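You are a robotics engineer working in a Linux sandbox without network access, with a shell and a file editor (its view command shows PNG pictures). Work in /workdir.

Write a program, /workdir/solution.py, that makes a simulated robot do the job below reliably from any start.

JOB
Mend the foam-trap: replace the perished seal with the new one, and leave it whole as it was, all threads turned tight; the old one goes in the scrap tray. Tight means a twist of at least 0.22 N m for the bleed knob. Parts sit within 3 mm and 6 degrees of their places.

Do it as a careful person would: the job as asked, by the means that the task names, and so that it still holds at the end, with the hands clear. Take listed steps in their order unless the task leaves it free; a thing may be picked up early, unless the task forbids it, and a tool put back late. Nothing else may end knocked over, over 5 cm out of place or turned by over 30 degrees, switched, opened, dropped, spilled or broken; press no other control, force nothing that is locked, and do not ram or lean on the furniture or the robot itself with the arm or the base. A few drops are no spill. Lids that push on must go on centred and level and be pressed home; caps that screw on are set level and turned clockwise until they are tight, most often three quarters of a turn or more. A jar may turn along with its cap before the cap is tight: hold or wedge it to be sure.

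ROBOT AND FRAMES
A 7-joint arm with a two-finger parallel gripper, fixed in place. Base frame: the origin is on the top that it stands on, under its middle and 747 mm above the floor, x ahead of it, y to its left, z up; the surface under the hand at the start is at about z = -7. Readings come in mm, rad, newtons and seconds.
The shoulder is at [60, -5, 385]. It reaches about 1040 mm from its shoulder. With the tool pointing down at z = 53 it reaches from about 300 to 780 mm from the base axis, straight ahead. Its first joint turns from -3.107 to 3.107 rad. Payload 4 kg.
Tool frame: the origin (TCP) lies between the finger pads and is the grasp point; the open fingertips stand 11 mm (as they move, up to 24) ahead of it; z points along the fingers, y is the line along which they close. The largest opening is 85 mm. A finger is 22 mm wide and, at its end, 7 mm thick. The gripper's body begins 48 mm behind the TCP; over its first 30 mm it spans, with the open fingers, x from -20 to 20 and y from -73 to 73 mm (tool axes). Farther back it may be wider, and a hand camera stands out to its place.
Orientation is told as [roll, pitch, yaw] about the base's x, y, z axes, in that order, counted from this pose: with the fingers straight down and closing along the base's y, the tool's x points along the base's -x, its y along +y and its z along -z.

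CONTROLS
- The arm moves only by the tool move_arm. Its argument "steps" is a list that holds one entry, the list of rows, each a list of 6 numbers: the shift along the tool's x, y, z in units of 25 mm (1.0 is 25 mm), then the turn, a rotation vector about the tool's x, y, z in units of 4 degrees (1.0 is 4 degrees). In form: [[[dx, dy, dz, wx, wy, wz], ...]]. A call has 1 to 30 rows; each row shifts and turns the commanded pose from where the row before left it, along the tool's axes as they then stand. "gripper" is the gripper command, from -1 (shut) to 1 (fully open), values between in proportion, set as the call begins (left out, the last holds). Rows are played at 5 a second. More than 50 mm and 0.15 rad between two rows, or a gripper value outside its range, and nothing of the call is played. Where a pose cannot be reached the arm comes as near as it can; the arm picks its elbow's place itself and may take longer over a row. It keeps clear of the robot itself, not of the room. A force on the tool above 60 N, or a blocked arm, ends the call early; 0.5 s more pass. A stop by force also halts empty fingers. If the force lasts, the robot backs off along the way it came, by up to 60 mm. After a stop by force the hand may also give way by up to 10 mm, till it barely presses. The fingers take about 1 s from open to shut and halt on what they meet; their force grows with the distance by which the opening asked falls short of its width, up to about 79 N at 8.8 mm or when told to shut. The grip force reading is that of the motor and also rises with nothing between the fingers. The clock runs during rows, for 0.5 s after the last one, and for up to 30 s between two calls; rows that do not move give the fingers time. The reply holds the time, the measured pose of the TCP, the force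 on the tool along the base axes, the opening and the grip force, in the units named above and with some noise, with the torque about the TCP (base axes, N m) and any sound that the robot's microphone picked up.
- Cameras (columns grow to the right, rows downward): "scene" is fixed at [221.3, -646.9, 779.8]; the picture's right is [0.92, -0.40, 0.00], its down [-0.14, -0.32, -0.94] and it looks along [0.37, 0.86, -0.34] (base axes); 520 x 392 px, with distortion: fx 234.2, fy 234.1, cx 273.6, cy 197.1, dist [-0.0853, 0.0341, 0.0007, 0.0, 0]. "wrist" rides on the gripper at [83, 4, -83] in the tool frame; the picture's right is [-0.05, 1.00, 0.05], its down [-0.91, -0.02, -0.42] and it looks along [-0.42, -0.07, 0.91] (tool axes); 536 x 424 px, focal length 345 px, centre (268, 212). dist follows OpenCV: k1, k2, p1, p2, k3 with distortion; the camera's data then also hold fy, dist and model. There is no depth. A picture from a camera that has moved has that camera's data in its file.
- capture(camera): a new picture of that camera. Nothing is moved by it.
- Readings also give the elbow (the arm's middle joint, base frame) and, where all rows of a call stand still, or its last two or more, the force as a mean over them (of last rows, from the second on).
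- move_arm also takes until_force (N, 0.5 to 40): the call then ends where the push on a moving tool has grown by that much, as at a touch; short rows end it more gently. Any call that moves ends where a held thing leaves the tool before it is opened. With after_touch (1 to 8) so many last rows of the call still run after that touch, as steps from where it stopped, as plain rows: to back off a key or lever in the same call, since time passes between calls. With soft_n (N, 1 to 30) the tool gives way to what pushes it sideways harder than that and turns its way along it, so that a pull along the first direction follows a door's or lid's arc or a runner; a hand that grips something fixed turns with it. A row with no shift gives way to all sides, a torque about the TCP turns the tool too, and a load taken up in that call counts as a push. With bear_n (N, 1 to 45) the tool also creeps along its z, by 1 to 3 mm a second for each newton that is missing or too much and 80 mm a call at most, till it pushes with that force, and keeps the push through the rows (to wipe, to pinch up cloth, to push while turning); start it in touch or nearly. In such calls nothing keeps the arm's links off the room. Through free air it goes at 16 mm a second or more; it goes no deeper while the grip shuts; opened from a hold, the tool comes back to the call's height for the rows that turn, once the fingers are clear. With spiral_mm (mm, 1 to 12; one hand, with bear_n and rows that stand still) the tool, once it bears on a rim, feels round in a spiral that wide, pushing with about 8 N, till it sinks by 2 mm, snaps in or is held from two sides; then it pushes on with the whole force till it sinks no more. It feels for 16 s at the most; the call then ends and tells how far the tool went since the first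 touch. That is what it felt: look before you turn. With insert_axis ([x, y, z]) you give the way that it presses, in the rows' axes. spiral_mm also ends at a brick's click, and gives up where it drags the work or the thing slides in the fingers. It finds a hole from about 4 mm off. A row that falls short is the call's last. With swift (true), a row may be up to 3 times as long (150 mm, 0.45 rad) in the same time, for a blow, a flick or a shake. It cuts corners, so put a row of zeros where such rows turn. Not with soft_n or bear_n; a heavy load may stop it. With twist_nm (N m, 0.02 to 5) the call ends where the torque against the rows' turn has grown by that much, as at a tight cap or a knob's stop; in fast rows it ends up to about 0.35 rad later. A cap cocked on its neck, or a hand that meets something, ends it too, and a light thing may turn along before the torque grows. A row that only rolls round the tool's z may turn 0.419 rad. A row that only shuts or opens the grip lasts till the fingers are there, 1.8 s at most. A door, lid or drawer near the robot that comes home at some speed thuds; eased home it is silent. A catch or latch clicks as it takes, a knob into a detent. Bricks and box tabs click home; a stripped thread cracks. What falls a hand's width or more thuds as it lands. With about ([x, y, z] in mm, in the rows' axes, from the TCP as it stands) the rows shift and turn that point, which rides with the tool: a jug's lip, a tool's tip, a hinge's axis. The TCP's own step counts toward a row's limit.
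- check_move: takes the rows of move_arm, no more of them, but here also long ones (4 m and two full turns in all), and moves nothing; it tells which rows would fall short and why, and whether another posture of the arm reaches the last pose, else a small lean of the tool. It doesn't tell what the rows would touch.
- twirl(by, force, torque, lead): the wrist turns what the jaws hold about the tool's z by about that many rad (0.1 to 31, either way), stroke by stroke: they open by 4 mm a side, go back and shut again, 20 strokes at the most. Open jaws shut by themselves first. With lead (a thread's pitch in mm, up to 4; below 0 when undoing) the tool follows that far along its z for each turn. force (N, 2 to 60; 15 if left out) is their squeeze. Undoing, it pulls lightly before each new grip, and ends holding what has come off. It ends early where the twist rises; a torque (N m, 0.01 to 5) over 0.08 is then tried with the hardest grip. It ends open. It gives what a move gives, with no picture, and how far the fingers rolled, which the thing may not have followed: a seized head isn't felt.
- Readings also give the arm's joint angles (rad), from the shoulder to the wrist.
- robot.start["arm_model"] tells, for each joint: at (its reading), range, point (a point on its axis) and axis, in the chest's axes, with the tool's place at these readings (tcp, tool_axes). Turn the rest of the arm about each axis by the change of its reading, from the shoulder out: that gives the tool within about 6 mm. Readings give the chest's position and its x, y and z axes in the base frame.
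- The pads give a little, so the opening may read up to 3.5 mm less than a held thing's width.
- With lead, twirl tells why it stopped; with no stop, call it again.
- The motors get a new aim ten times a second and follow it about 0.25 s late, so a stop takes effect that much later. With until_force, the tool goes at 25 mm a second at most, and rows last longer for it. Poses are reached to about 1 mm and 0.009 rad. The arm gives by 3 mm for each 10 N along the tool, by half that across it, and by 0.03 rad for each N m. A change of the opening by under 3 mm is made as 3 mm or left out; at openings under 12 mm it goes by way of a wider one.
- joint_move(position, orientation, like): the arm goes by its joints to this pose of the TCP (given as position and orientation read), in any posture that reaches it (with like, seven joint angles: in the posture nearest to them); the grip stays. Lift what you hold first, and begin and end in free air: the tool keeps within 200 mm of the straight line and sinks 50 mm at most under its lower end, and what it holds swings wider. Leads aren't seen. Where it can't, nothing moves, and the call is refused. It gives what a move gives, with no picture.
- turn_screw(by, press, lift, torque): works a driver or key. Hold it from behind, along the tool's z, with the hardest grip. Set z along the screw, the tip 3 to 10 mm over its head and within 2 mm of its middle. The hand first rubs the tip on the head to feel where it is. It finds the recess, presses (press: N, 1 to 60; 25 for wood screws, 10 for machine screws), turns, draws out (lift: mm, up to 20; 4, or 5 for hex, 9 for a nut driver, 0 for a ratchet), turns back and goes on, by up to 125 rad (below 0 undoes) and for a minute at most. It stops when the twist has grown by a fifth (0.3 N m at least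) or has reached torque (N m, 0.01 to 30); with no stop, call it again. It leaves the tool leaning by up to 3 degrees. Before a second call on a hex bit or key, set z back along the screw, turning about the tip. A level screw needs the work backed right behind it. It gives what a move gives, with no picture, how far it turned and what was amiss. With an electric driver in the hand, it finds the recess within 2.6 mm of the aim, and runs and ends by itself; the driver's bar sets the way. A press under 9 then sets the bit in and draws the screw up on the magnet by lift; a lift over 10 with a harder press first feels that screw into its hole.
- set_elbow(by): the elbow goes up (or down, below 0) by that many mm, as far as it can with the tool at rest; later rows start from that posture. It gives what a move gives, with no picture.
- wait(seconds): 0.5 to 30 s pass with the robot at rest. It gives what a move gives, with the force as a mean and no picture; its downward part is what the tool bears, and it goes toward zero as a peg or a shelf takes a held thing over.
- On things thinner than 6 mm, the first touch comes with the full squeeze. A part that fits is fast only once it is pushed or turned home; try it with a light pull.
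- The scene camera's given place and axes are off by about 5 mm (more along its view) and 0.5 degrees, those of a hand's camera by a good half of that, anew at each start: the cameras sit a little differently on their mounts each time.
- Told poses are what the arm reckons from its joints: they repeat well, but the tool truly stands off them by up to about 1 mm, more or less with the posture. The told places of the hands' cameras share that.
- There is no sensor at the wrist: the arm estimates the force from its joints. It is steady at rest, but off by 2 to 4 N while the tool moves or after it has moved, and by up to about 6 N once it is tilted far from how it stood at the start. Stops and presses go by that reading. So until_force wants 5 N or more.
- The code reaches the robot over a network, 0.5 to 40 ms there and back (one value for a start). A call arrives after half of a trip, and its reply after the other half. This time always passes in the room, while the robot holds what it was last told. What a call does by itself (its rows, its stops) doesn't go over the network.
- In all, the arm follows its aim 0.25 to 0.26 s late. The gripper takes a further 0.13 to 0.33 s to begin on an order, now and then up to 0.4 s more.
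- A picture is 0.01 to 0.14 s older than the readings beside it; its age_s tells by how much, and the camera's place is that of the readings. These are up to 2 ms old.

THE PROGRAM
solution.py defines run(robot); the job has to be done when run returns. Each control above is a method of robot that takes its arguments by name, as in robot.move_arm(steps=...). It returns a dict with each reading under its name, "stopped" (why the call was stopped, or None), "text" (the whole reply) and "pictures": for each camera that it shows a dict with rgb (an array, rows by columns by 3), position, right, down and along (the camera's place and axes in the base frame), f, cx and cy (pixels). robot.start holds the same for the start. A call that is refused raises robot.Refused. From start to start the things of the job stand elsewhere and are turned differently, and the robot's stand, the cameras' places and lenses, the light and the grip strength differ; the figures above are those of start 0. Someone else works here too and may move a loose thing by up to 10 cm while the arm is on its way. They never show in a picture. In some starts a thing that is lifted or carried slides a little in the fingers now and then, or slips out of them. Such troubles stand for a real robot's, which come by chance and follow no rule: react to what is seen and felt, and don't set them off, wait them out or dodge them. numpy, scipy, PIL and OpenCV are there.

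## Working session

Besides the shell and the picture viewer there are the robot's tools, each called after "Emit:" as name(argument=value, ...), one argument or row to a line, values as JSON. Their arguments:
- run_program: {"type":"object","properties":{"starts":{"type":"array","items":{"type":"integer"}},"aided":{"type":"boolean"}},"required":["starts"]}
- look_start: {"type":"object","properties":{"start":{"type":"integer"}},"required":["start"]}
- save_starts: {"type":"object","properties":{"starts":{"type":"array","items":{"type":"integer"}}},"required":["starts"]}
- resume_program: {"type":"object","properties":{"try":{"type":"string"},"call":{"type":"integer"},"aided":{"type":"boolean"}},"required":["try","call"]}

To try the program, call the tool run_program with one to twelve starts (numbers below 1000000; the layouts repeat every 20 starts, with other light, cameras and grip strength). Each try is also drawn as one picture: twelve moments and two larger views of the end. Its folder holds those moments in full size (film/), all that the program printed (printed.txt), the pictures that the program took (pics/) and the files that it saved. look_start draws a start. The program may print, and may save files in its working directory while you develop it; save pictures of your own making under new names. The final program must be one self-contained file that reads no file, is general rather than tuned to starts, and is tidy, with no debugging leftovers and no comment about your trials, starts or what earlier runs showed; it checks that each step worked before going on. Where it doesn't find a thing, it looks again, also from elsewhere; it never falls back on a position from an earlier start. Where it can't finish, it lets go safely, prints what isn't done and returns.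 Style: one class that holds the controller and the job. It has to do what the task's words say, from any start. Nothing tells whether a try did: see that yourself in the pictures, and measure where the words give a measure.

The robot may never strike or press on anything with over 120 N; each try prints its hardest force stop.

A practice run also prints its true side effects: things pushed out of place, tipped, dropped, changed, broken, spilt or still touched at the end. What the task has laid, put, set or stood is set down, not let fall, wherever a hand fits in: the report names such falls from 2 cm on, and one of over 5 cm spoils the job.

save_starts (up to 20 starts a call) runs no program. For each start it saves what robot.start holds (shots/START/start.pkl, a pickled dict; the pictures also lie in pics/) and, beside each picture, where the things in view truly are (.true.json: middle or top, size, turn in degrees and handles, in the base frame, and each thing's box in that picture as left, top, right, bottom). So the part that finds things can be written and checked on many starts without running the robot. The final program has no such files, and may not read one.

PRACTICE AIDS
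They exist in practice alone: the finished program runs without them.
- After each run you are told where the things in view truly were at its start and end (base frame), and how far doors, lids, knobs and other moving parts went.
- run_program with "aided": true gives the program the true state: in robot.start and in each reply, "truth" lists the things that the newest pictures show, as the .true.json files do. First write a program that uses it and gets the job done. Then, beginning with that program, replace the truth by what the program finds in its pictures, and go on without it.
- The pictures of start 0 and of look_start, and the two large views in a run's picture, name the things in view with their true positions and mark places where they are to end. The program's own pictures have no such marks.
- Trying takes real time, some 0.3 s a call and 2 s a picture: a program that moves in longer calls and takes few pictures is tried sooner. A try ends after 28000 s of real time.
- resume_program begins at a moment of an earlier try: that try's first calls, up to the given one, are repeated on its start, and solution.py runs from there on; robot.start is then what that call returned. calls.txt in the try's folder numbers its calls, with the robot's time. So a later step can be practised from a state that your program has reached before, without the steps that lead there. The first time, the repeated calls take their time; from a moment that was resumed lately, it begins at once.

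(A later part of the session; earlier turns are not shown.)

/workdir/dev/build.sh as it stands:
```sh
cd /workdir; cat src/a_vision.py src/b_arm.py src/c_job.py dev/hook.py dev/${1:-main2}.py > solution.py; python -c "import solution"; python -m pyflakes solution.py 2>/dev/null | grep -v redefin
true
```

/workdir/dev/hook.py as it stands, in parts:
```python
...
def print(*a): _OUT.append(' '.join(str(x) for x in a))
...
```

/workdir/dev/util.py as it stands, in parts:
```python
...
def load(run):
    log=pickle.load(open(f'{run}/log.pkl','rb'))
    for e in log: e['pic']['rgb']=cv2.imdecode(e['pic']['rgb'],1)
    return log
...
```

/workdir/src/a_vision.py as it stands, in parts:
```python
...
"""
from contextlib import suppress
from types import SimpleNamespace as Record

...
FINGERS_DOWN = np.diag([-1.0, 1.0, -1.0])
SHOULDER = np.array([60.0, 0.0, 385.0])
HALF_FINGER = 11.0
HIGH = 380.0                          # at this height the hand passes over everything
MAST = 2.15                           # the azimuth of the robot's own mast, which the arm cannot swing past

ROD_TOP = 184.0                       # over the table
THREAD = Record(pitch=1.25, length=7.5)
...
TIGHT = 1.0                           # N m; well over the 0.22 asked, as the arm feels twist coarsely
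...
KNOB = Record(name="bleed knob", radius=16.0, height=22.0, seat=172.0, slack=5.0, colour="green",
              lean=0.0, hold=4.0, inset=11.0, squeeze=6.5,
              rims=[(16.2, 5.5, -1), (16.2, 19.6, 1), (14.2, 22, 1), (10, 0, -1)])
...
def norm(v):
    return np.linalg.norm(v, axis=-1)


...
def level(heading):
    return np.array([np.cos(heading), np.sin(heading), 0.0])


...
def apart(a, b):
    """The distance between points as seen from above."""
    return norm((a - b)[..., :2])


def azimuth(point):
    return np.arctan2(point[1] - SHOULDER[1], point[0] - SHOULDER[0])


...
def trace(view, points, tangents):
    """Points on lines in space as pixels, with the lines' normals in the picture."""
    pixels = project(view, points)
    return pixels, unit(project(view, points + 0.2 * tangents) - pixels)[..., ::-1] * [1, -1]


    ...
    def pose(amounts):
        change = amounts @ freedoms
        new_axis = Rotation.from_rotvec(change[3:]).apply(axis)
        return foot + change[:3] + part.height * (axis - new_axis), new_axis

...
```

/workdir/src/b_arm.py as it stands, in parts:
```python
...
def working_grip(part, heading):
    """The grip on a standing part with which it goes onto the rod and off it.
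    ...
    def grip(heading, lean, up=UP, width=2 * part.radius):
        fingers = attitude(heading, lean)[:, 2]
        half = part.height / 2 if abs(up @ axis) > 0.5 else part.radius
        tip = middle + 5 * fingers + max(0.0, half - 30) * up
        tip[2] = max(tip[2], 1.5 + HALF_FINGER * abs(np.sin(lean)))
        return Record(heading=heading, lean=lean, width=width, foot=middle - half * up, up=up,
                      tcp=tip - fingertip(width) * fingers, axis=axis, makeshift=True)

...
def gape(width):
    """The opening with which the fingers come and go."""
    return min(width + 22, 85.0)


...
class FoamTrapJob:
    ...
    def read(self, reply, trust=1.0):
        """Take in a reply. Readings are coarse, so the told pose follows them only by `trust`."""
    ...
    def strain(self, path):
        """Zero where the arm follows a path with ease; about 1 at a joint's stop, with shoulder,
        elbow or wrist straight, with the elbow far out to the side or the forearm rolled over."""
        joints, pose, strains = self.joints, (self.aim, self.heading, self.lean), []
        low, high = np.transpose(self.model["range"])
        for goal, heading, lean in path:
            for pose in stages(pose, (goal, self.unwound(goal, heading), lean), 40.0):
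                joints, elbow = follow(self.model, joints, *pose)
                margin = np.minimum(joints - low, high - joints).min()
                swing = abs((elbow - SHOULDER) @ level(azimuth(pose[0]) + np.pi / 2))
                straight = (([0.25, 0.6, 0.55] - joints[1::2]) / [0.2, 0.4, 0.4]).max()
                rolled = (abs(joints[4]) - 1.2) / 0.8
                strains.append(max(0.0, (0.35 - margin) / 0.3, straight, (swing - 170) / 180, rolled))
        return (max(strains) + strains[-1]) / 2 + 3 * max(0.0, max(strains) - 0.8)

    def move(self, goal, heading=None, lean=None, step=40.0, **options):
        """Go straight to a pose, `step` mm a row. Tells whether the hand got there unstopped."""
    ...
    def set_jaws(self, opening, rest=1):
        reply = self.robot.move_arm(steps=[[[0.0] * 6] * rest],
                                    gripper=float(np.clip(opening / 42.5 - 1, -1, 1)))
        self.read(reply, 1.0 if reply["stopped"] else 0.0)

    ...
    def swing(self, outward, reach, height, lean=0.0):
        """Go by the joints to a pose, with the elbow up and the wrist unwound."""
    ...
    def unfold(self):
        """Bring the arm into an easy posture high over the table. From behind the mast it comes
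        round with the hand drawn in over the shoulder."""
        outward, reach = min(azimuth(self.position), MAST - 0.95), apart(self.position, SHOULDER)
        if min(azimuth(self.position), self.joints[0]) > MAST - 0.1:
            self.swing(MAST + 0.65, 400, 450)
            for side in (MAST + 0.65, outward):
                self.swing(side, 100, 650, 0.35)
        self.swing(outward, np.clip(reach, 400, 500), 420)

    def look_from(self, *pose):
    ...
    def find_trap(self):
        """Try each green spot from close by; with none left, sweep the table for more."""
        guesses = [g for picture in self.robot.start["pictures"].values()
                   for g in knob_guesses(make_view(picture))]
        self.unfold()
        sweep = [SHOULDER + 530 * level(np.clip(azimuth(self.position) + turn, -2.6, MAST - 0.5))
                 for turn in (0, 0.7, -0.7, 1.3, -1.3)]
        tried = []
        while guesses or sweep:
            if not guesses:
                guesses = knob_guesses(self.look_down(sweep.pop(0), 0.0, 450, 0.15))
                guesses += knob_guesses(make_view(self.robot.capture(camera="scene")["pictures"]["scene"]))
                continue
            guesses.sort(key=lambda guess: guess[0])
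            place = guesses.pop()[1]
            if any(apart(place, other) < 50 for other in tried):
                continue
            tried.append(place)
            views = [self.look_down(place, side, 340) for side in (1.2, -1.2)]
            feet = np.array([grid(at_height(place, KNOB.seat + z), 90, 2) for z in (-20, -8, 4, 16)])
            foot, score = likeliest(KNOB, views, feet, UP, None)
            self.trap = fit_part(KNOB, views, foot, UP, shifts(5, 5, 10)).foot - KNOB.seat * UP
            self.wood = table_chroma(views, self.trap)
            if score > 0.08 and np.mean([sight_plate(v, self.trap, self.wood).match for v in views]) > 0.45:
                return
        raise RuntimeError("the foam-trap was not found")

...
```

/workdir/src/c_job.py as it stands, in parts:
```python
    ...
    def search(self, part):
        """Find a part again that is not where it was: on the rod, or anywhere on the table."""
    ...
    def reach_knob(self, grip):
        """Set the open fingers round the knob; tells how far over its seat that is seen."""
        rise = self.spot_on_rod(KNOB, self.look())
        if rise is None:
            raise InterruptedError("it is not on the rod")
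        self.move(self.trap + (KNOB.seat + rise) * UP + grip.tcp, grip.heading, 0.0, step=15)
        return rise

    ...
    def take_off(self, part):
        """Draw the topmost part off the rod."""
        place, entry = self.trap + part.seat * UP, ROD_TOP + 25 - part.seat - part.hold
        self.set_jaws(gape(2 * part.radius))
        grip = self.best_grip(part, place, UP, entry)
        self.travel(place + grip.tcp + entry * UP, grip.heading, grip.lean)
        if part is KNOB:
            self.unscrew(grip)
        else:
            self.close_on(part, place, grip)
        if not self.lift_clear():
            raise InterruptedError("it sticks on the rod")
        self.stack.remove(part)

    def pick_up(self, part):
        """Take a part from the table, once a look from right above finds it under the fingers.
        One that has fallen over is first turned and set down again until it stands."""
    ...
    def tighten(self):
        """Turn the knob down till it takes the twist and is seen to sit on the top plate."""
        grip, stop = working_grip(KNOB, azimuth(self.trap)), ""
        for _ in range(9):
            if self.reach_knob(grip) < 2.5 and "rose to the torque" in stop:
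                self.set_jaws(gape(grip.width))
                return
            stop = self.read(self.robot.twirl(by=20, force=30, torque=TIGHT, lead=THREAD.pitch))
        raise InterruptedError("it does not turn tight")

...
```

```bash
cd /workdir && grep -c "blocked" runs/0[234]*/trace.txt | grep -v ":0"; f=$(grep -l "too hard" runs/040_*/trace.txt); echo $f; grep "twirl\|spot_on_rod (bleed" $f | cut -c1-300; python - <<'EOF'
import pickle,glob
for d in sorted(glob.glob('runs/040_*')):
    L=pickle.load(open(d+'/log.pkl','rb'))
    print(d,[(e['n'],[v for n,v in e['truth']['bleed knob'].items() if n.startswith('turn') or n=='yaw']) for e in L[-4:]], {k:(v.get('centre'),v.get('tilt')) for k,v in L[-1]['truth'].items() if 'seal' in k})
EOF
```

```text
runs/040_start132/trace.txt:1
runs/040_start172/trace.txt:3
runs/040_start512/trace.txt
          @40 spot_on_rod (bleed knob,view) -> 2.71  TRUE [ 31. 414. 169.] tilt 0
    #42 twirl 140.9 [30.7, 413.8, 200.4] F [-0.5, -2.2, -1.1] Mz -0.1 w 47.7 0.0 q [0.901, 0.979, -1.311, 1.895, 1.066, 1.182, 2.862]  EX {'fingers rolled': -13.265, 'strokes': 5}
          @43 spot_on_rod (bleed knob,view) -> 4.66  TRUE [ 31. 414. 172.] tilt 0
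    #46 twirl 214.2 [30.7, 413.9, 203.3] F [0.1, -0.9, -0.7] Mz -0.2 w 47.1 0.0 q [0.904, 0.953, -1.285, 1.888, 1.031, 1.159, 2.882]  EX {'fingers rolled': -13.265, 'strokes': 5}
          @47 spot_on_rod (bleed knob,view) -> 7.00  TRUE [ 31. 414. 174.] tilt 0
    #50 twirl 232.3 [30.8, 414.7, 208.9] F [0.4, -1.8, -2.4] Mz -0.26 w 31.5 56.8 q [0.897, 0.955, -1.3, 1.871, 1.016, 1.18, 2.911] STOP it has come off its thread and is still held EX {'fingers rolled': -3.84, 'strokes': 2}
          @237 spot_on_rod (bleed knob,view) -> 7.30  TRUE [ 31. 414. 175.] tilt 0
    #239 twirl 634.9 [30.4, 413.5, 199.5] F [1.2, -0.6, -0.7] Mz -0.16 w 47.1 0.1 q [1.593, 0.524, -0.052, 1.92, 0.024, 0.691, -1.246]  EX {'fingers rolled': 13.788, 'strokes': 5}
          @240 spot_on_rod (bleed knob,view) -> 4.94  TRUE [ 31. 414. 172.] tilt 0
    #242 twirl 703.2 [31.3, 413.9, 196.3] F [0.4, 0.4, -1.0] Mz -0.17 w 47.1 0.0 q [1.627, 0.532, -0.012, 1.915, 0.007, 0.693, -1.403]  EX {'fingers rolled': 13.963, 'strokes': 5}
          @243 spot_on_rod (bleed knob,view) -> 2.28  TRUE [ 31. 414. 169.] tilt 0
    #245 twirl 766.2 [31.1, 414.2, 196.6] F [-0.8, -0.5, -0.4] Mz -0.03 w 46.7 0.1 q [1.33, 0.583, -0.438, 1.899, 0.349, 0.738, -0.225] STOP it turns too hard, or the strokes slip, at about 0.84 N m EX {'fingers rolled': 8.849, 'strokes': 6}
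          @246 spot_on_rod (bleed knob,view) -> 0.92  TRUE [ 31. 414. 168.] tilt 0
    #248 twirl 781.3 [30.5, 413.3, 195.5] F [1.4, 0.9, -0.7] Mz -0.22 w 47.7 0.1 q [1.438, 0.557, -0.283, 1.908, 0.227, 0.709, -0.667] STOP the twist at the wrist rose to the torque asked for EX {'fingers rolled': 0.454, 'strokes': 2}
          @249 spot_on_rod (bleed knob,view) -> 1.07  TRUE [ 31. 414. 168.] tilt 0
runs/040_start132 [(268, [173.0]), (271, [120.0]), (274, [39.0]), (277, [-168.0])] {'seal': ([31.0, 414.0, 60.0], 0), 'perished seal': ([278.0, 666.0, 6.0], 0)}
runs/040_start172 [(246, [177.0]), (249, [125.0]), (252, [55.0]), (255, [-155.0])] {'seal': ([31.0, 414.0, 60.0], 0), 'perished seal': ([276.0, 666.0, 6.0], 0)}
runs/040_start232 [(237, [176.0]), (240, [104.0]), (243, [27.0]), (246, [-154.0])] {'seal': ([31.0, 413.0, 60.0], 0), 'perished seal': ([274.0, 666.0, 6.0], 0)}
runs/040_start392 [(293, [-180.0]), (296, [19.0]), (299, [-112.0]), (302, [-152.0])] {'seal': ([30.0, 413.0, 60.0], 0), 'perished seal': ([276.0, 664.0, 6.0], 0)}
runs/040_start452 [(212, [174.0]), (215, [110.0]), (218, [30.0]), (221, [-157.0])] {'seal': ([31.0, 414.0, 60.0], 0), 'perished seal': ([276.0, 666.0, 6.0], 0)}
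runs/040_start512 [(240, [103.0]), (243, [25.0]), (246, [-145.0]), (249, [-145.0])] {'seal': ([31.0, 413.0, 60.0], 0), 'perished seal': ([275.0, 664.0, 6.0], 0)}
```

```bash
cd /workdir && grep "^    #" runs/040_start132/trace.txt | grep -B5 -A6 "blocked" | cut -c1-330; python - <<'EOF'
import re,glob,numpy as np
M=np.array([-55,160.])
for d in sorted(glob.glob('runs/040_*')):
    out=[]
    for l in open(d+'/trace.txt'):
        m=re.match(r'\s+#(\d+) (\w+) .* q (\[.*?\])',l)
        if m:
            q=eval(m[3]); e=np.array([60,0])+421*np.sin(q[1])*np.array([np.cos(q[0]),np.sin(q[0])])
            dd=np.linalg.norm(e-M)
            if dd<125: out.append('%s%s:%d'%(m[1],m[2][0],dd))
    print(d,' '.join(out))
EOF
```

```text
    #127 move_arm 413.1 [29.6, 414.1, 319.9] F [1.7, 2.1, -1.1] Mz 0.04 w 85.3 0.0 q [1.103, 0.45, -0.771, 1.716, 0.346, 1.117, 0.864]  
    #129 move_arm 413.9 [29.9, 414.4, 319.8] F [1.6, 2.0, -1.1] Mz 0.05 w 85.3 0.0 q [1.103, 0.452, -0.77, 1.716, 0.346, 1.119, 0.862]  
    #130 move_arm 414.6 [29.9, 414.4, 319.8] F [1.6, 2.1, -1.0] Mz 0.04 w 85.3 0.0 q [1.103, 0.452, -0.77, 1.716, 0.346, 1.119, 0.862]  
    #131 move_arm 417.5 [-147.4, 448.0, 399.8] F [1.5, 1.1, 0.1] Mz 0.02 w 85.3 0.1 q [1.25, 0.813, -1.103, 1.166, 0.216, 1.532, 1.56]  
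    #133 move_arm 421.7 [20.9, 563.6, 400.4] F [0.2, 1.9, 0.7] Mz 0.01 w 85.3 0.1 q [1.332, 0.337, -0.41, 1.621, 0.225, 0.73, -0.183]  
    #135 move_arm 424.5 [107.9, 472.3, 400.1] F [1.8, 0.6, 0.6] Mz 0.12 w 85.3 0.0 q [1.721, 0.29, -0.054, 1.655, 0.541, 1.114, -1.511] STOP stopped in row 12: the arm was blocked (arm near the robot's body); the commanded pose is now the measured one EX {'stops so far': 1}
    #137 move_arm 426.7 [30.2, 414.3, 400.5] F [2.9, 1.1, 0.3] Mz 0.09 w 85.3 0.0 q [1.489, 0.278, -0.202, 1.557, 0.061, 1.311, -0.855]  EX {'stops so far': 1}
    #139 move_arm 430.1 [31.2, 414.6, 400.0] F [0.7, 0.9, -0.5] Mz 0.04 w 85.3 0.0 q [1.286, 0.309, -0.476, 1.548, 0.145, 1.321, 0.665]  EX {'stops so far': 1}
    #141 move_arm 436.2 [30.8, 414.7, 400.0] F [0.2, 0.7, -1.7] Mz 0.01 w 56.0 0.1 q [1.288, 0.309, -0.476, 1.546, 0.145, 1.323, 0.661]  EX {'stops so far': 1}
    #142 move_arm 439.8 [147.8, 577.1, 199.9] F [-0.1, 2.0, 0.2] Mz 0.05 w 56.0 0.1 q [1.065, 1.227, -0.7, 0.688, 0.262, 1.66, 2.201]  EX {'stops so far': 1}
    #143 move_arm 441.1 [148.3, 577.4, 79.6] F [1.6, -0.3, -1.0] Mz -0.19 w 56.0 0.1 q [1.068, 1.382, -0.661, 0.728, 0.305, 1.477, 2.246]  EX {'stops so far': 1}
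    #145 move_arm 442.0 [149.1, 577.1, 67.1] F [1.0, 0.9, -0.4] Mz 0.04 w 56.0 0.0 q [1.07, 1.403, -0.656, 0.721, 0.309, 1.463, 2.251]  EX {'stops so far': 1}
runs/040_start132 7m:109 9m:117 11m:90 13m:107 56m:93 117m:103 126m:113 135m:105 198m:117 199m:108 201m:103 202m:103 206m:116 208m:111 209m:111 218m:122 219m:111 221m:115 222m:116 223m:123 226m:115 228m:112 229m:112 238m:121 239m:109 241m:114 242m:116 243m:93 244m:96 250m:101 251m:100 256m:103 257m:102 262m:107 263m:107 264m:107 265m:100 267m:100 273t:113
runs/040_start172 7m:108 9m:121 11m:107 13m:104 56m:108 57m:108 58m:108 130m:103 138m:102 240m:118 241m:118 242m:118 243m:112 245m:111
runs/040_start232 4m:104 6m:114 8m:93 10m:107 53m:91 115m:102 123m:103 224m:119 225m:117 231m:120 232m:121 233m:120 234m:113 236m:113 239t:121 242t:118
runs/040_start392 4m:119 6m:114 8m:91 10m:106 99m:92 100m:92 104m:117 142m:119 143m:109 145m:117 146m:121 147m:119 149m:120 150m:121 151m:119 152m:119 155m:124 168m:117 169m:118 295t:97 298t:108
runs/040_start452 4m:117 6m:117 8m:95 10m:105 53m:91 114m:104 121m:104 206m:116 207m:117 208m:117 209m:110 211m:110 217t:115
runs/040_start512 4m:107 6m:112 8m:93 10m:102 53m:92 114m:103 122m:105 206m:115 207m:114 213m:117 214m:115 219m:117 220m:116 225m:119 226m:117 231m:120 232m:120 233m:121 234m:114 236m:114 239t:121 242t:115
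```

```bash
cd /workdir && python - <<'EOF'
import glob
def rep(old,new):
    hits=[f for f in glob.glob('src/*.py') if old in open(f).read()]
    assert len(hits)==1 and open(hits[0]).read().count(old)==1,(old,hits)
    s=open(hits[0]).read(); open(hits[0],'w').write(s.replace(old,new))
rep('''MAST = 2.15                           # the azimuth of the robot's own mast, which the arm cannot swing past
''','')
rep('''SHOULDER = np.array([60.0, 0.0, 385.0])
''','''SHOULDER = np.array([60.0, 0.0, 385.0])
MAST = np.array([-55.0, 160.0, 0.0])  # a post on the robot's own base, taller than its elbow
''')
rep('''from contextlib import suppress
''','''import re
from contextlib import suppress
''')
rep('''        outward, reach = min(azimuth(self.position), MAST - 0.95), apart(self.position, SHOULDER)
        if min(azimuth(self.position), self.joints[0]) > MAST - 0.1:
            self.swing(MAST + 0.65, 400, 450)
            for side in (MAST + 0.65, outward):
                self.swing(side, 100, 650, 0.35)
        self.swing(outward, np.clip(reach, 400, 500), 420)
''','''        mast, reach = azimuth(MAST), np.clip(apart(self.position, SHOULDER), 400, 500)
        outward = min(azimuth(self.position), mast - 1.0)
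        if min(azimuth(self.position), self.joints[0]) > mast - 0.15:
            self.swing(mast + 0.6, 400, 450)
            for side in (mast + 0.6, outward):
                self.swing(side, 100, 650, 0.35)
        self.swing(outward, reach, 420)
''')
rep('''-2.6, MAST - 0.5))''','''-2.6, azimuth(MAST) - 0.5))''')
rep('''        """Zero where the arm follows a path with ease; about 1 at a joint's stop, with shoulder,
        elbow or wrist straight, with the elbow far out to the side or the forearm rolled over."""''',
'''        """Zero where the arm follows a path with ease; about 1 at a joint's stop, with shoulder, elbow
        or wrist straight, the elbow far out to the side or at the mast, or the forearm rolled over."""''')
rep('''                swing = abs((elbow - SHOULDER) @ level(azimuth(pose[0]) + np.pi / 2))
''','''                sideways = abs((elbow - SHOULDER) @ level(azimuth(pose[0]) + np.pi / 2))
                jutting = max((sideways - 170) / 180, (150 - apart(elbow, MAST)) / 70)
''')
rep('''straight, (swing - 170) / 180, rolled))''','''straight, jutting, rolled))''')
rep('''            raise InterruptedError("it sticks on the rod")
        self.stack.remove(part)
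''','''            raise InterruptedError("it sticks on the rod")
        self.stack.remove(part)
        if part is KNOB:
            self.move(self.aim, grip.heading)    # unscrewing leaves the wrist wound up
''')
rep('''        grip, stop = working_grip(KNOB, azimuth(self.trap)), ""
        for _ in range(9):
            if self.reach_knob(grip) < 2.5 and "rose to the torque" in stop:
                self.set_jaws(gape(grip.width))
                return
            stop = self.read(self.robot.twirl(by=20, force=30, torque=TIGHT, lead=THREAD.pitch))
''','''        grip, twist = working_grip(KNOB, azimuth(self.trap)), 0.0
        for _ in range(9):
            if self.reach_knob(grip) < 2.5 and twist > TIGHT / 2:
                self.set_jaws(gape(grip.width))
                return
            stop = self.read(self.robot.twirl(by=20, force=30, torque=TIGHT, lead=THREAD.pitch))
            slipped = re.search(r"at about ([\\d.]+) N m", stop)
            twist = float(slipped[1]) if slipped else TIGHT * ("rose to the torque" in stop)
''')
EOF
sh dev/build.sh main2; cat > dev/mast.py <<'EOF'
import re,glob,numpy as np,sys,pickle
M=np.array([-55,160.])
for d in sorted(glob.glob('runs/%s_*'%sys.argv[1])):
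    out=[]; notes=[]
    for l in open(d+'/trace.txt'):
        m=re.match(r'\s+#(\d+) (\w+) .* q (\[.*?\])',l)
        if m:
            q=eval(m[3]); e=np.array([60,0])+421*np.sin(q[1])*np.array([np.cos(q[0]),np.sin(q[0])])
            dd=np.linalg.norm(e-M)
            if dd<125: out.append('%s%s:%d'%(m[1],m[2][0],dd))
            for w in ('blocked','out of reach','joint_move','too hard'):
                if w in l: notes.append(m[1]+' '+w)
    T=pickle.load(open(d+'/log.pkl','rb'))[-1]['truth']
    print(d,' '.join(out),notes); print('    ',{k:(v.get('centre'),v.get('tilt')) for k,v in T.items() if 'seal' in k}, 'max tilt', max(v.get('tilt',0) for k,v in T.items() if k in('float','sight tube','top plate','bleed knob','seal')))
EOF
```

```text
(no output)
```

Emit:
run_program(
  starts=[132,172,472,512,221,298],
  aided=true,
)

```text
start 132: the program ran to its end; ended at 716 s after 225 calls; force stops 0; side effects: none; picture: runs/041_start132/film.png
truly, at the start (base frame, mm): seal middle [144.0, 574.0, 2.0], turned -63.0 degrees; float middle [31.0, 414.0, 87.0], turned 57.0 degrees; sight tube middle [31.0, 414.0, 101.0], turned 57.0 degrees; top plate middle [31.0, 414.0, 159.0], turned 57.0 degrees; bleed knob middle [31.0, 414.0, 180.0], turned 160.0 degrees; perished seal middle [31.0, 414.0, 60.0], turned 57.0 degrees; scrap tray top [277.0, 664.0, 0.0], turned 12.0 degrees; leaflet middle [-287.0, 356.0, 128.0], turned 60.0 degrees
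truly, at the end (base frame, mm): float middle [31.0, 414.0, 87.0], turned 46.0 degrees; sight tube middle [31.0, 414.0, 101.0], turned 57.0 degrees; top plate middle [31.0, 414.0, 159.0], turned 57.0 degrees; bleed knob middle [31.0, 414.0, 179.0], turned -146.0 degrees; perished seal middle [277.0, 668.0, 6.0], turned -51.0 degrees; scrap tray top [277.0, 664.0, 0.0], turned 12.0 degrees; leaflet middle [-287.0, 356.0, 128.0], turned 60.0 degrees
The foam-trap is mended.
END 657 s 236 MB

start 172: the program ran to its end; ended at 777 s after 264 calls; force stops 0; side effects: none; picture: runs/041_start172/film.png
truly, at the start (base frame, mm): seal middle [144.0, 574.0, 2.0], turned -63.0 degrees; float middle [31.0, 414.0, 87.0], turned 57.0 degrees; sight tube middle [31.0, 414.0, 101.0], turned 57.0 degrees; top plate middle [31.0, 414.0, 159.0], turned 57.0 degrees; bleed knob middle [31.0, 414.0, 180.0], turned 160.0 degrees; perished seal middle [31.0, 414.0, 60.0], turned 57.0 degrees; scrap tray top [277.0, 664.0, 0.0], turned 12.0 degrees; leaflet middle [-287.0, 356.0, 128.0], turned 60.0 degrees
truly, at the end (base frame, mm): float middle [31.0, 413.0, 87.0], turned 51.0 degrees; sight tube middle [30.0, 413.0, 101.0], turned 60.0 degrees; top plate middle [30.0, 414.0, 159.0], turned 60.0 degrees; bleed knob middle [31.0, 414.0, 179.0], turned -143.0 degrees; perished seal middle [276.0, 667.0, 6.0], turned -57.0 degrees; scrap tray top [277.0, 665.0, 0.0], turned 12.0 degrees; leaflet middle [-287.0, 356.0, 128.0], turned 60.0 degrees
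The foam-trap is mended.
END 744 s 228 MB

start 472: the program ran to its end; ended at 880 s after 306 calls; force stops 0; side effects: none; picture: runs/041_start472/film.png
truly, at the start (base frame, mm): seal middle [144.0, 574.0, 2.0], turned -63.0 degrees; float middle [31.0, 414.0, 87.0], turned 57.0 degrees; sight tube middle [31.0, 414.0, 101.0], turned 57.0 degrees; top plate middle [31.0, 414.0, 159.0], turned 57.0 degrees; bleed knob middle [31.0, 414.0, 180.0], turned 160.0 degrees; perished seal middle [31.0, 414.0, 60.0], turned 57.0 degrees; scrap tray top [277.0, 664.0, 0.0], turned 12.0 degrees; leaflet middle [-287.0, 356.0, 128.0], turned 60.0 degrees
truly, at the end (base frame, mm): float middle [31.0, 415.0, 87.0], turned 57.0 degrees; sight tube middle [31.0, 414.0, 101.0], turned 56.0 degrees; top plate middle [30.0, 414.0, 159.0], turned -75.0 degrees; bleed knob middle [31.0, 414.0, 179.0], turned -145.0 degrees; perished seal middle [278.0, 664.0, 6.0], turned -43.0 degrees; scrap tray top [277.0, 664.0, 0.0], turned 12.0 degrees; leaflet middle [-287.0, 356.0, 128.0], turned 60.0 degrees
The top plate: it left the fingers; trying again.
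The foam-trap is mended.
END 837 s 235 MB

start 512: the program ran to its end; ended at 774 s after 279 calls; force stops 0; side effects: none; picture: runs/041_start512/film.png
truly, at the start (base frame, mm): seal middle [144.0, 574.0, 2.0], turned -63.0 degrees; float middle [31.0, 414.0, 87.0], turned 57.0 degrees; sight tube middle [31.0, 414.0, 101.0], turned 57.0 degrees; top plate middle [31.0, 414.0, 159.0], turned 57.0 degrees; bleed knob middle [31.0, 414.0, 180.0], turned 160.0 degrees; scrap tray top [277.0, 664.0, 0.0], turned 12.0 degrees
truly, at the end (base frame, mm): float middle [31.0, 415.0, 87.0], turned 57.0 degrees; sight tube middle [30.0, 413.0, 101.0], turned 57.0 degrees; top plate middle [30.0, 414.0, 159.0], turned 60.0 degrees; bleed knob middle [31.0, 414.0, 179.0], turned -139.0 degrees; perished seal middle [275.0, 662.0, 6.0], turned -51.0 degrees; scrap tray top [277.0, 664.0, 0.0], turned 12.0 degrees; leaflet middle [-287.0, 356.0, 128.0], turned 60.0 degrees
The foam-trap is mended.
END 764 s 236 MB

start 221: the program ran to its end; ended at 761 s after 248 calls; force stops 0; side effects: none; picture: runs/041_start221/film.png
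truly, at the start (base frame, mm): seal middle [390.0, 554.0, 2.0], turned -82.0 degrees; float middle [297.0, 369.0, 87.0], turned 39.0 degrees; sight tube middle [297.0, 369.0, 101.0], turned 39.0 degrees; top plate middle [297.0, 369.0, 159.0], turned 39.0 degrees; bleed knob middle [297.0, 369.0, 180.0], turned 90.0 degrees; perished seal middle [297.0, 369.0, 60.0], turned 39.0 degrees; scrap tray top [535.0, 475.0, 0.0], turned 9.0 degrees; leaflet middle [2.0, 399.0, 129.0], turned 40.0 degrees
truly, at the end (base frame, mm): seal middle [297.0, 370.0, 60.0], turned 3.0 degrees; float middle [297.0, 369.0, 87.0], turned 54.0 degrees; sight tube middle [297.0, 369.0, 101.0], turned 25.0 degrees; top plate middle [297.0, 369.0, 159.0], turned 39.0 degrees; bleed knob middle [297.0, 369.0, 179.0], turned 89.0 degrees; perished seal middle [532.0, 477.0, 6.0], turned 84.0 degrees; scrap tray top [535.0, 475.0, 0.0], turned 9.0 degrees; leaflet middle [2.0, 399.0, 129.0], turned 40.0 degrees
The foam-trap is mended.
END 707 s 235 MB

start 298: the program ran to its end; ended at 744 s after 250 calls; force stops 0; side effects: none; picture: runs/041_start298/film.png
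truly, at the start (base frame, mm): seal middle [257.0, 453.0, -1.0], turned -63.0 degrees; float middle [270.0, 569.0, 84.0], turned -84.0 degrees; sight tube middle [270.0, 569.0, 98.0], turned -84.0 degrees; top plate middle [270.0, 569.0, 156.0], turned -84.0 degrees; bleed knob middle [270.0, 569.0, 178.0], turned -5.0 degrees; perished seal middle [270.0, 569.0, 57.0], turned -84.0 degrees; scrap tray top [290.0, 331.0, -3.0], turned 10.0 degrees
truly, at the end (base frame, mm): float middle [270.0, 568.0, 84.0], turned -156.0 degrees; sight tube middle [270.0, 569.0, 98.0], turned -83.0 degrees; top plate middle [270.0, 569.0, 156.0], turned -83.0 degrees; bleed knob middle [270.0, 569.0, 176.0], turned 155.0 degrees; perished seal middle [290.0, 332.0, 3.0], turned -156.0 degrees; scrap tray top [290.0, 331.0, -3.0], turned 10.0 degrees; scrap tray middle [290.0, 331.0, 6.0], turned 10.0 degrees
The foam-trap is mended.
END 736 s 236 MB
```

```bash
cd /workdir && cat src/a_vision.py src/b_arm.py src/c_job.py > solution.py; python dev/mast.py 041
```

```text
runs/041_start132 7m:109 9m:118 11m:92 13m:106 207m:117 208m:118 209m:117 210m:111 212m:111 218t:116 ['1 joint_move', '2 joint_move', '3 joint_move', '4 joint_move']
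     {'seal': ([31.0, 414.0, 60.0], 0), 'perished seal': ([277.0, 668.0, 6.0], 0)} max tilt 0
runs/041_start172 7m:109 9m:122 11m:111 13m:107 227m:116 228m:114 234m:119 235m:118 240m:119 241m:118 246m:120 247m:121 248m:120 249m:114 251m:114 ['1 joint_move', '2 joint_move', '3 joint_move', '4 joint_move', '11 blocked']
     {'seal': ([30.0, 414.0, 60.0], 0), 'perished seal': ([276.0, 667.0, 6.0], 0)} max tilt 0
runs/041_start221  ['1 joint_move']
     {'seal': ([297.0, 370.0, 60.0], 0), 'perished seal': ([532.0, 477.0, 6.0], 0)} max tilt 0
runs/041_start298 94m:119 ['1 joint_move', '246 too hard']
     {'seal': ([270.0, 569.0, 57.0], 0), 'perished seal': ([290.0, 332.0, 3.0], 0)} max tilt 0
runs/041_start472 4m:119 8m:92 10m:105 ['1 joint_move', '302 too hard']
     {'seal': ([31.0, 414.0, 60.0], 0), 'perished seal': ([278.0, 664.0, 6.0], 0)} max tilt 0
runs/041_start512 4m:108 6m:113 8m:92 10m:108 236m:116 237m:114 243m:119 244m:117 249m:118 250m:116 255m:120 256m:118 261m:121 262m:121 263m:121 264m:114 266m:114 269t:119 272t:112 ['1 joint_move']
     {'seal': ([30.0, 413.0, 60.0], 0), 'perished seal': ([275.0, 662.0, 6.0], 0)} max tilt 0
```

```bash
cd /workdir && cat src/a_vision.py src/b_arm.py src/c_job.py | cmp - solution.py && echo tidy-build-in-place; grep "^    #" runs/041_start172/trace.txt | grep -B3 -A4 "blocked" | cut -c1-260; for s in 298 472; do echo $s; grep "^    #.*twirl" runs/041_start$s/trace.txt | tail -2 | cut -c1-260; done; echo; grep -n "inspect_grip\|slide_down\|thread_bites" runs/041_start512/trace.txt | cut -c1-110
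```

```text
tidy-build-in-place
    #5 move_arm 16.9 [32.7, 415.1, 340.7] F [0.7, 0.7, -1.6] Mz -0.07 w 85.0 0.1 q [1.297, 0.361, -0.463, 1.677, 0.176, 1.147, 1.038]  
    #7 move_arm 21.7 [32.8, 415.2, 340.9] F [0.5, 2.2, -0.2] Mz 0.03 w 85.0 0.1 q [1.644, 0.314, 0.016, 1.698, -0.007, 1.124, -1.192]  
    #9 move_arm 23.5 [30.6, 412.9, 210.9] F [0.0, 2.2, 0.2] Mz 0.05 w 85.0 0.0 q [1.576, 0.508, -0.086, 1.899, 0.058, 0.737, -0.853]  
    #11 move_arm 25.0 [31.5, 412.6, 211.3] F [-1.4, -0.2, 1.5] Mz -0.05 w 85.0 0.0 q [1.63, 0.501, -0.005, 1.904, -0.002, 0.735, -1.1] STOP stopped in row 5: the arm was blocked (arm near the robot's body); the commanded pose is now the measured one EX {'stops
    #13 move_arm 28.6 [31.0, 413.7, 212.2] F [0.3, -1.5, -0.7] Mz -0.07 w 85.0 0.1 q [1.778, 0.642, -0.284, 1.827, 0.724, 1.049, -2.473]  EX {'stops so far': 1}
    #15 move_arm 31.3 [30.8, 413.6, 280.8] F [0.2, 0.7, -0.8] Mz -0.15 w 85.0 0.1 q [1.391, 0.414, -0.344, 1.801, 0.173, 0.953, -2.466]  EX {'stops so far': 1}
    #17 move_arm 37.2 [31.7, 413.3, 280.6] F [-1.0, -0.4, -1.2] Mz -0.15 w 85.0 0.0 q [0.911, 0.682, -1.164, 1.784, 0.691, 1.15, 0.147]  EX {'stops so far': 1}
    #19 move_arm 40.6 [31.1, 413.5, 210.2] F [-0.2, 2.2, 1.4] Mz -0.14 w 85.0 0.0 q [0.883, 1.004, -1.365, 1.873, 1.058, 1.241, 1.332]  EX {'stops so far': 1}
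298
    #243 twirl 695.2 [268.9, 568.4, 194.6] F [0.3, 1.2, -0.1] Mz -0.08 w 47.2 0.0 q [1.457, 0.913, 0.503, 1.197, -0.435, 1.121, -2.862]  EX {'fingers rolled': 15.708, 'strokes': 6}
    #246 twirl 735.8 [269.7, 569.9, 193.2] F [0.5, 0.2, 0.6] Mz -0.03 w 46.8 0.1 q [1.403, 0.911, 0.4, 1.175, -0.356, 1.119, -2.503] STOP it turns too hard, or the strokes slip, at about 0.93 N m EX {'fingers rolled': 5.568, 'strokes': 4}
472
    #299 twirl 813.9 [30.6, 414.0, 197.8] F [-0.9, -0.5, 0.4] Mz 0.07 w 47.9 0.0 q [0.937, 0.901, -1.182, 1.878, 0.958, 1.086, -0.216]  EX {'fingers rolled': 11.903, 'strokes': 5}
    #302 twirl 875.4 [30.9, 413.8, 196.2] F [-1.5, -1.0, 0.2] Mz 0.03 w 47.9 0.0 q [1.281, 0.599, -0.518, 1.902, 0.428, 0.747, -0.92] STOP it turns too hard, or the strokes slip, at about 0.89 N m EX {'fingers rolled': 9.617, 'strokes': 6}

226:      @132 inspect_grip () -> False 
229:      @134 slide_down (58.00) -> False 
234:      @136 inspect_grip () -> False 
237:      @138 slide_down (58.00) -> False 
241:      @141 slide_down (58.00) -> False 
245:      @144 slide_down (58.00) -> False 
249:      @147 slide_down (58.00) -> False 
255:      @152 slide_down (58.00) -> True 
283:      @167 inspect_grip () -> False 
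288:      @171 slide_down (70.00) -> True 
319:      @188 inspect_grip () -> False 
324:      @192 slide_down (50.00) -> True 
358:      @213 inspect_grip () -> False 
363:      @217 slide_down (154.00) -> True 
392:        @233 inspect_grip () -> False 
395:        @235 slide_down (179.50) -> True 
399:        @238 thread_bites () -> False 
403:        @240 inspect_grip () -> False 
406:        @242 slide_down (179.50) -> True 
410:        @245 thread_bites () -> False 
414:        @248 slide_down (179.50) -> True 
418:        @251 thread_bites () -> False 
422:        @254 slide_down (179.50) -> True 
426:        @257 thread_bites () -> False 
430:        @260 slide_down (179.50) -> True 
433:        @262 thread_bites () -> True 
```

```bash
cd /workdir && cp solution.py dev/final_v42.py && rm -rf dev/src_v42 && cp -r src dev/src_v42 && python -c "import solution" && awk 'length>112' solution.py | wc -l && diff dev/final_v27.py solution.py
```

```text
0
6a7
> import re
17a19
> MAST = np.array([-55.0, 160.0, 0.0])  # a post on the robot's own base, taller than its elbow
24c26
< TIGHT = 0.5                           # N m; well over the 0.22 asked, as the arm feels twist coarsely
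---
> TIGHT = 1.0                           # N m; well over the 0.22 asked, as the arm feels twist coarsely
608,609c610,611
<         """Zero where the arm follows a path with ease; about 1 at a joint's stop, with shoulder,
<         elbow or wrist straight, with the elbow far out to the side or the forearm rolled over."""
---
>         """Zero where the arm follows a path with ease; about 1 at a joint's stop, with shoulder, elbow
>         or wrist straight, the elbow far out to the side or at the mast, or the forearm rolled over."""
616c618,619
<                 swing = abs((elbow - SHOULDER) @ level(azimuth(pose[0]) + np.pi / 2))
---
>                 sideways = abs((elbow - SHOULDER) @ level(azimuth(pose[0]) + np.pi / 2))
>                 jutting = max((sideways - 170) / 180, (150 - apart(elbow, MAST)) / 70)
619c622
<                 strains.append(max(0.0, (0.35 - margin) / 0.3, straight, (swing - 170) / 180, rolled))
---
>                 strains.append(max(0.0, (0.35 - margin) / 0.3, straight, jutting, rolled))
663,666c666,668
<     def unfold(self):
<         """Bring the arm, high over the table, into its elbow-up posture with the wrist unwound."""
<         outward = azimuth(self.position)
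<         place = at_height(SHOULDER + level(outward) * np.clip(apart(self.position, SHOULDER), 400, 500), 420)
---
>     def swing(self, outward, reach, height, lean=0.0):
>         """Go by the joints to a pose, with the elbow up and the wrist unwound."""
>         place = at_height(SHOULDER + reach * level(outward), height)
669c671
<                 position=place.tolist(), orientation=[0.0, 0.0, float(wrap(outward + np.pi))],
---
>                 position=place.tolist(), orientation=[0.0, lean, float(wrap(outward + np.pi))],
672c674,685
<             self.move(place, outward, 0.0)
---
>             self.move(place, outward, lean)
> 
>     def unfold(self):
>         """Bring the arm into an easy posture high over the table. From behind the mast it comes
>         round with the hand drawn in over the shoulder."""
>         mast, reach = azimuth(MAST), np.clip(apart(self.position, SHOULDER), 400, 500)
>         outward = min(azimuth(self.position), mast - 1.0)
>         if min(azimuth(self.position), self.joints[0]) > mast - 0.15:
>             self.swing(mast + 0.6, 400, 450)
>             for side in (mast + 0.6, outward):
>                 self.swing(side, 100, 650, 0.35)
>         self.swing(outward, reach, 420)
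693,694d705
<         sweep = [SHOULDER + 530 * level(np.clip(azimuth(self.position) + turn, -2.6, 2.6))
<                  for turn in (0, 0.7, -0.7, 1.3, -1.3)]
695a707,708
>         sweep = [SHOULDER + 530 * level(np.clip(azimuth(self.position) + turn, -2.6, azimuth(MAST) - 0.5))
>                  for turn in (0, 0.7, -0.7, 1.3, -1.3)]
732,733c745
<         self.move(touch + 8 * UP, outward, 0.0)
<         if self.move(touch - 8 * UP, step=1.0, until_force=6):
---
>         if not self.move(touch + 8 * UP, outward, 0.0) or self.move(touch - 8 * UP, step=1.0, until_force=6):
1040c1052,1053
<             if "come off" in self.read(self.robot.twirl(by=-20, force=50, torque=1.5, lead=-THREAD.pitch)):
---
>             stop = self.read(self.robot.twirl(by=-20, force=50, torque=2 * TIGHT, lead=-THREAD.pitch))
>             if "come off" in stop:
1057a1071,1072
>         if part is KNOB:
>             self.move(self.aim, grip.heading)    # unscrewing leaves the wrist wound up
1191c1206
<         grip, stop = working_grip(KNOB, azimuth(self.trap)), ""
---
>         grip, twist = working_grip(KNOB, azimuth(self.trap)), 0.0
1193c1208
<             if self.reach_knob(grip) < 2.5 and "rose to the torque" in stop:
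---
>             if self.reach_knob(grip) < 2.5 and twist > TIGHT / 2:
1196a1212,1213
>             slipped = re.search(r"at about ([\d.]+) N m", stop)
>             twist = float(slipped[1]) if slipped else TIGHT * ("rose to the torque" in stop)
1228a1246,1260
>     def prepare(self, tries=2):
>         """Find and measure the things; if that fails, start afresh."""
>         self.camera_shift, self.camera_turn = np.zeros(3), np.zeros(3)
>         try:
>             self.find_trap()
>             self.calibrate()
>             self.survey()
>         except RuntimeError as setback:
>             if tries == 1:
>                 raise
>             print(f"Looking round: {setback}; trying again.")
>             self.withdraw()
>             self.set_jaws(85)
>             self.prepare(tries - 1)
> 
1236,1238c1268
<             self.find_trap()
<             self.calibrate()
<             self.survey()
---
>             self.prepare()
```

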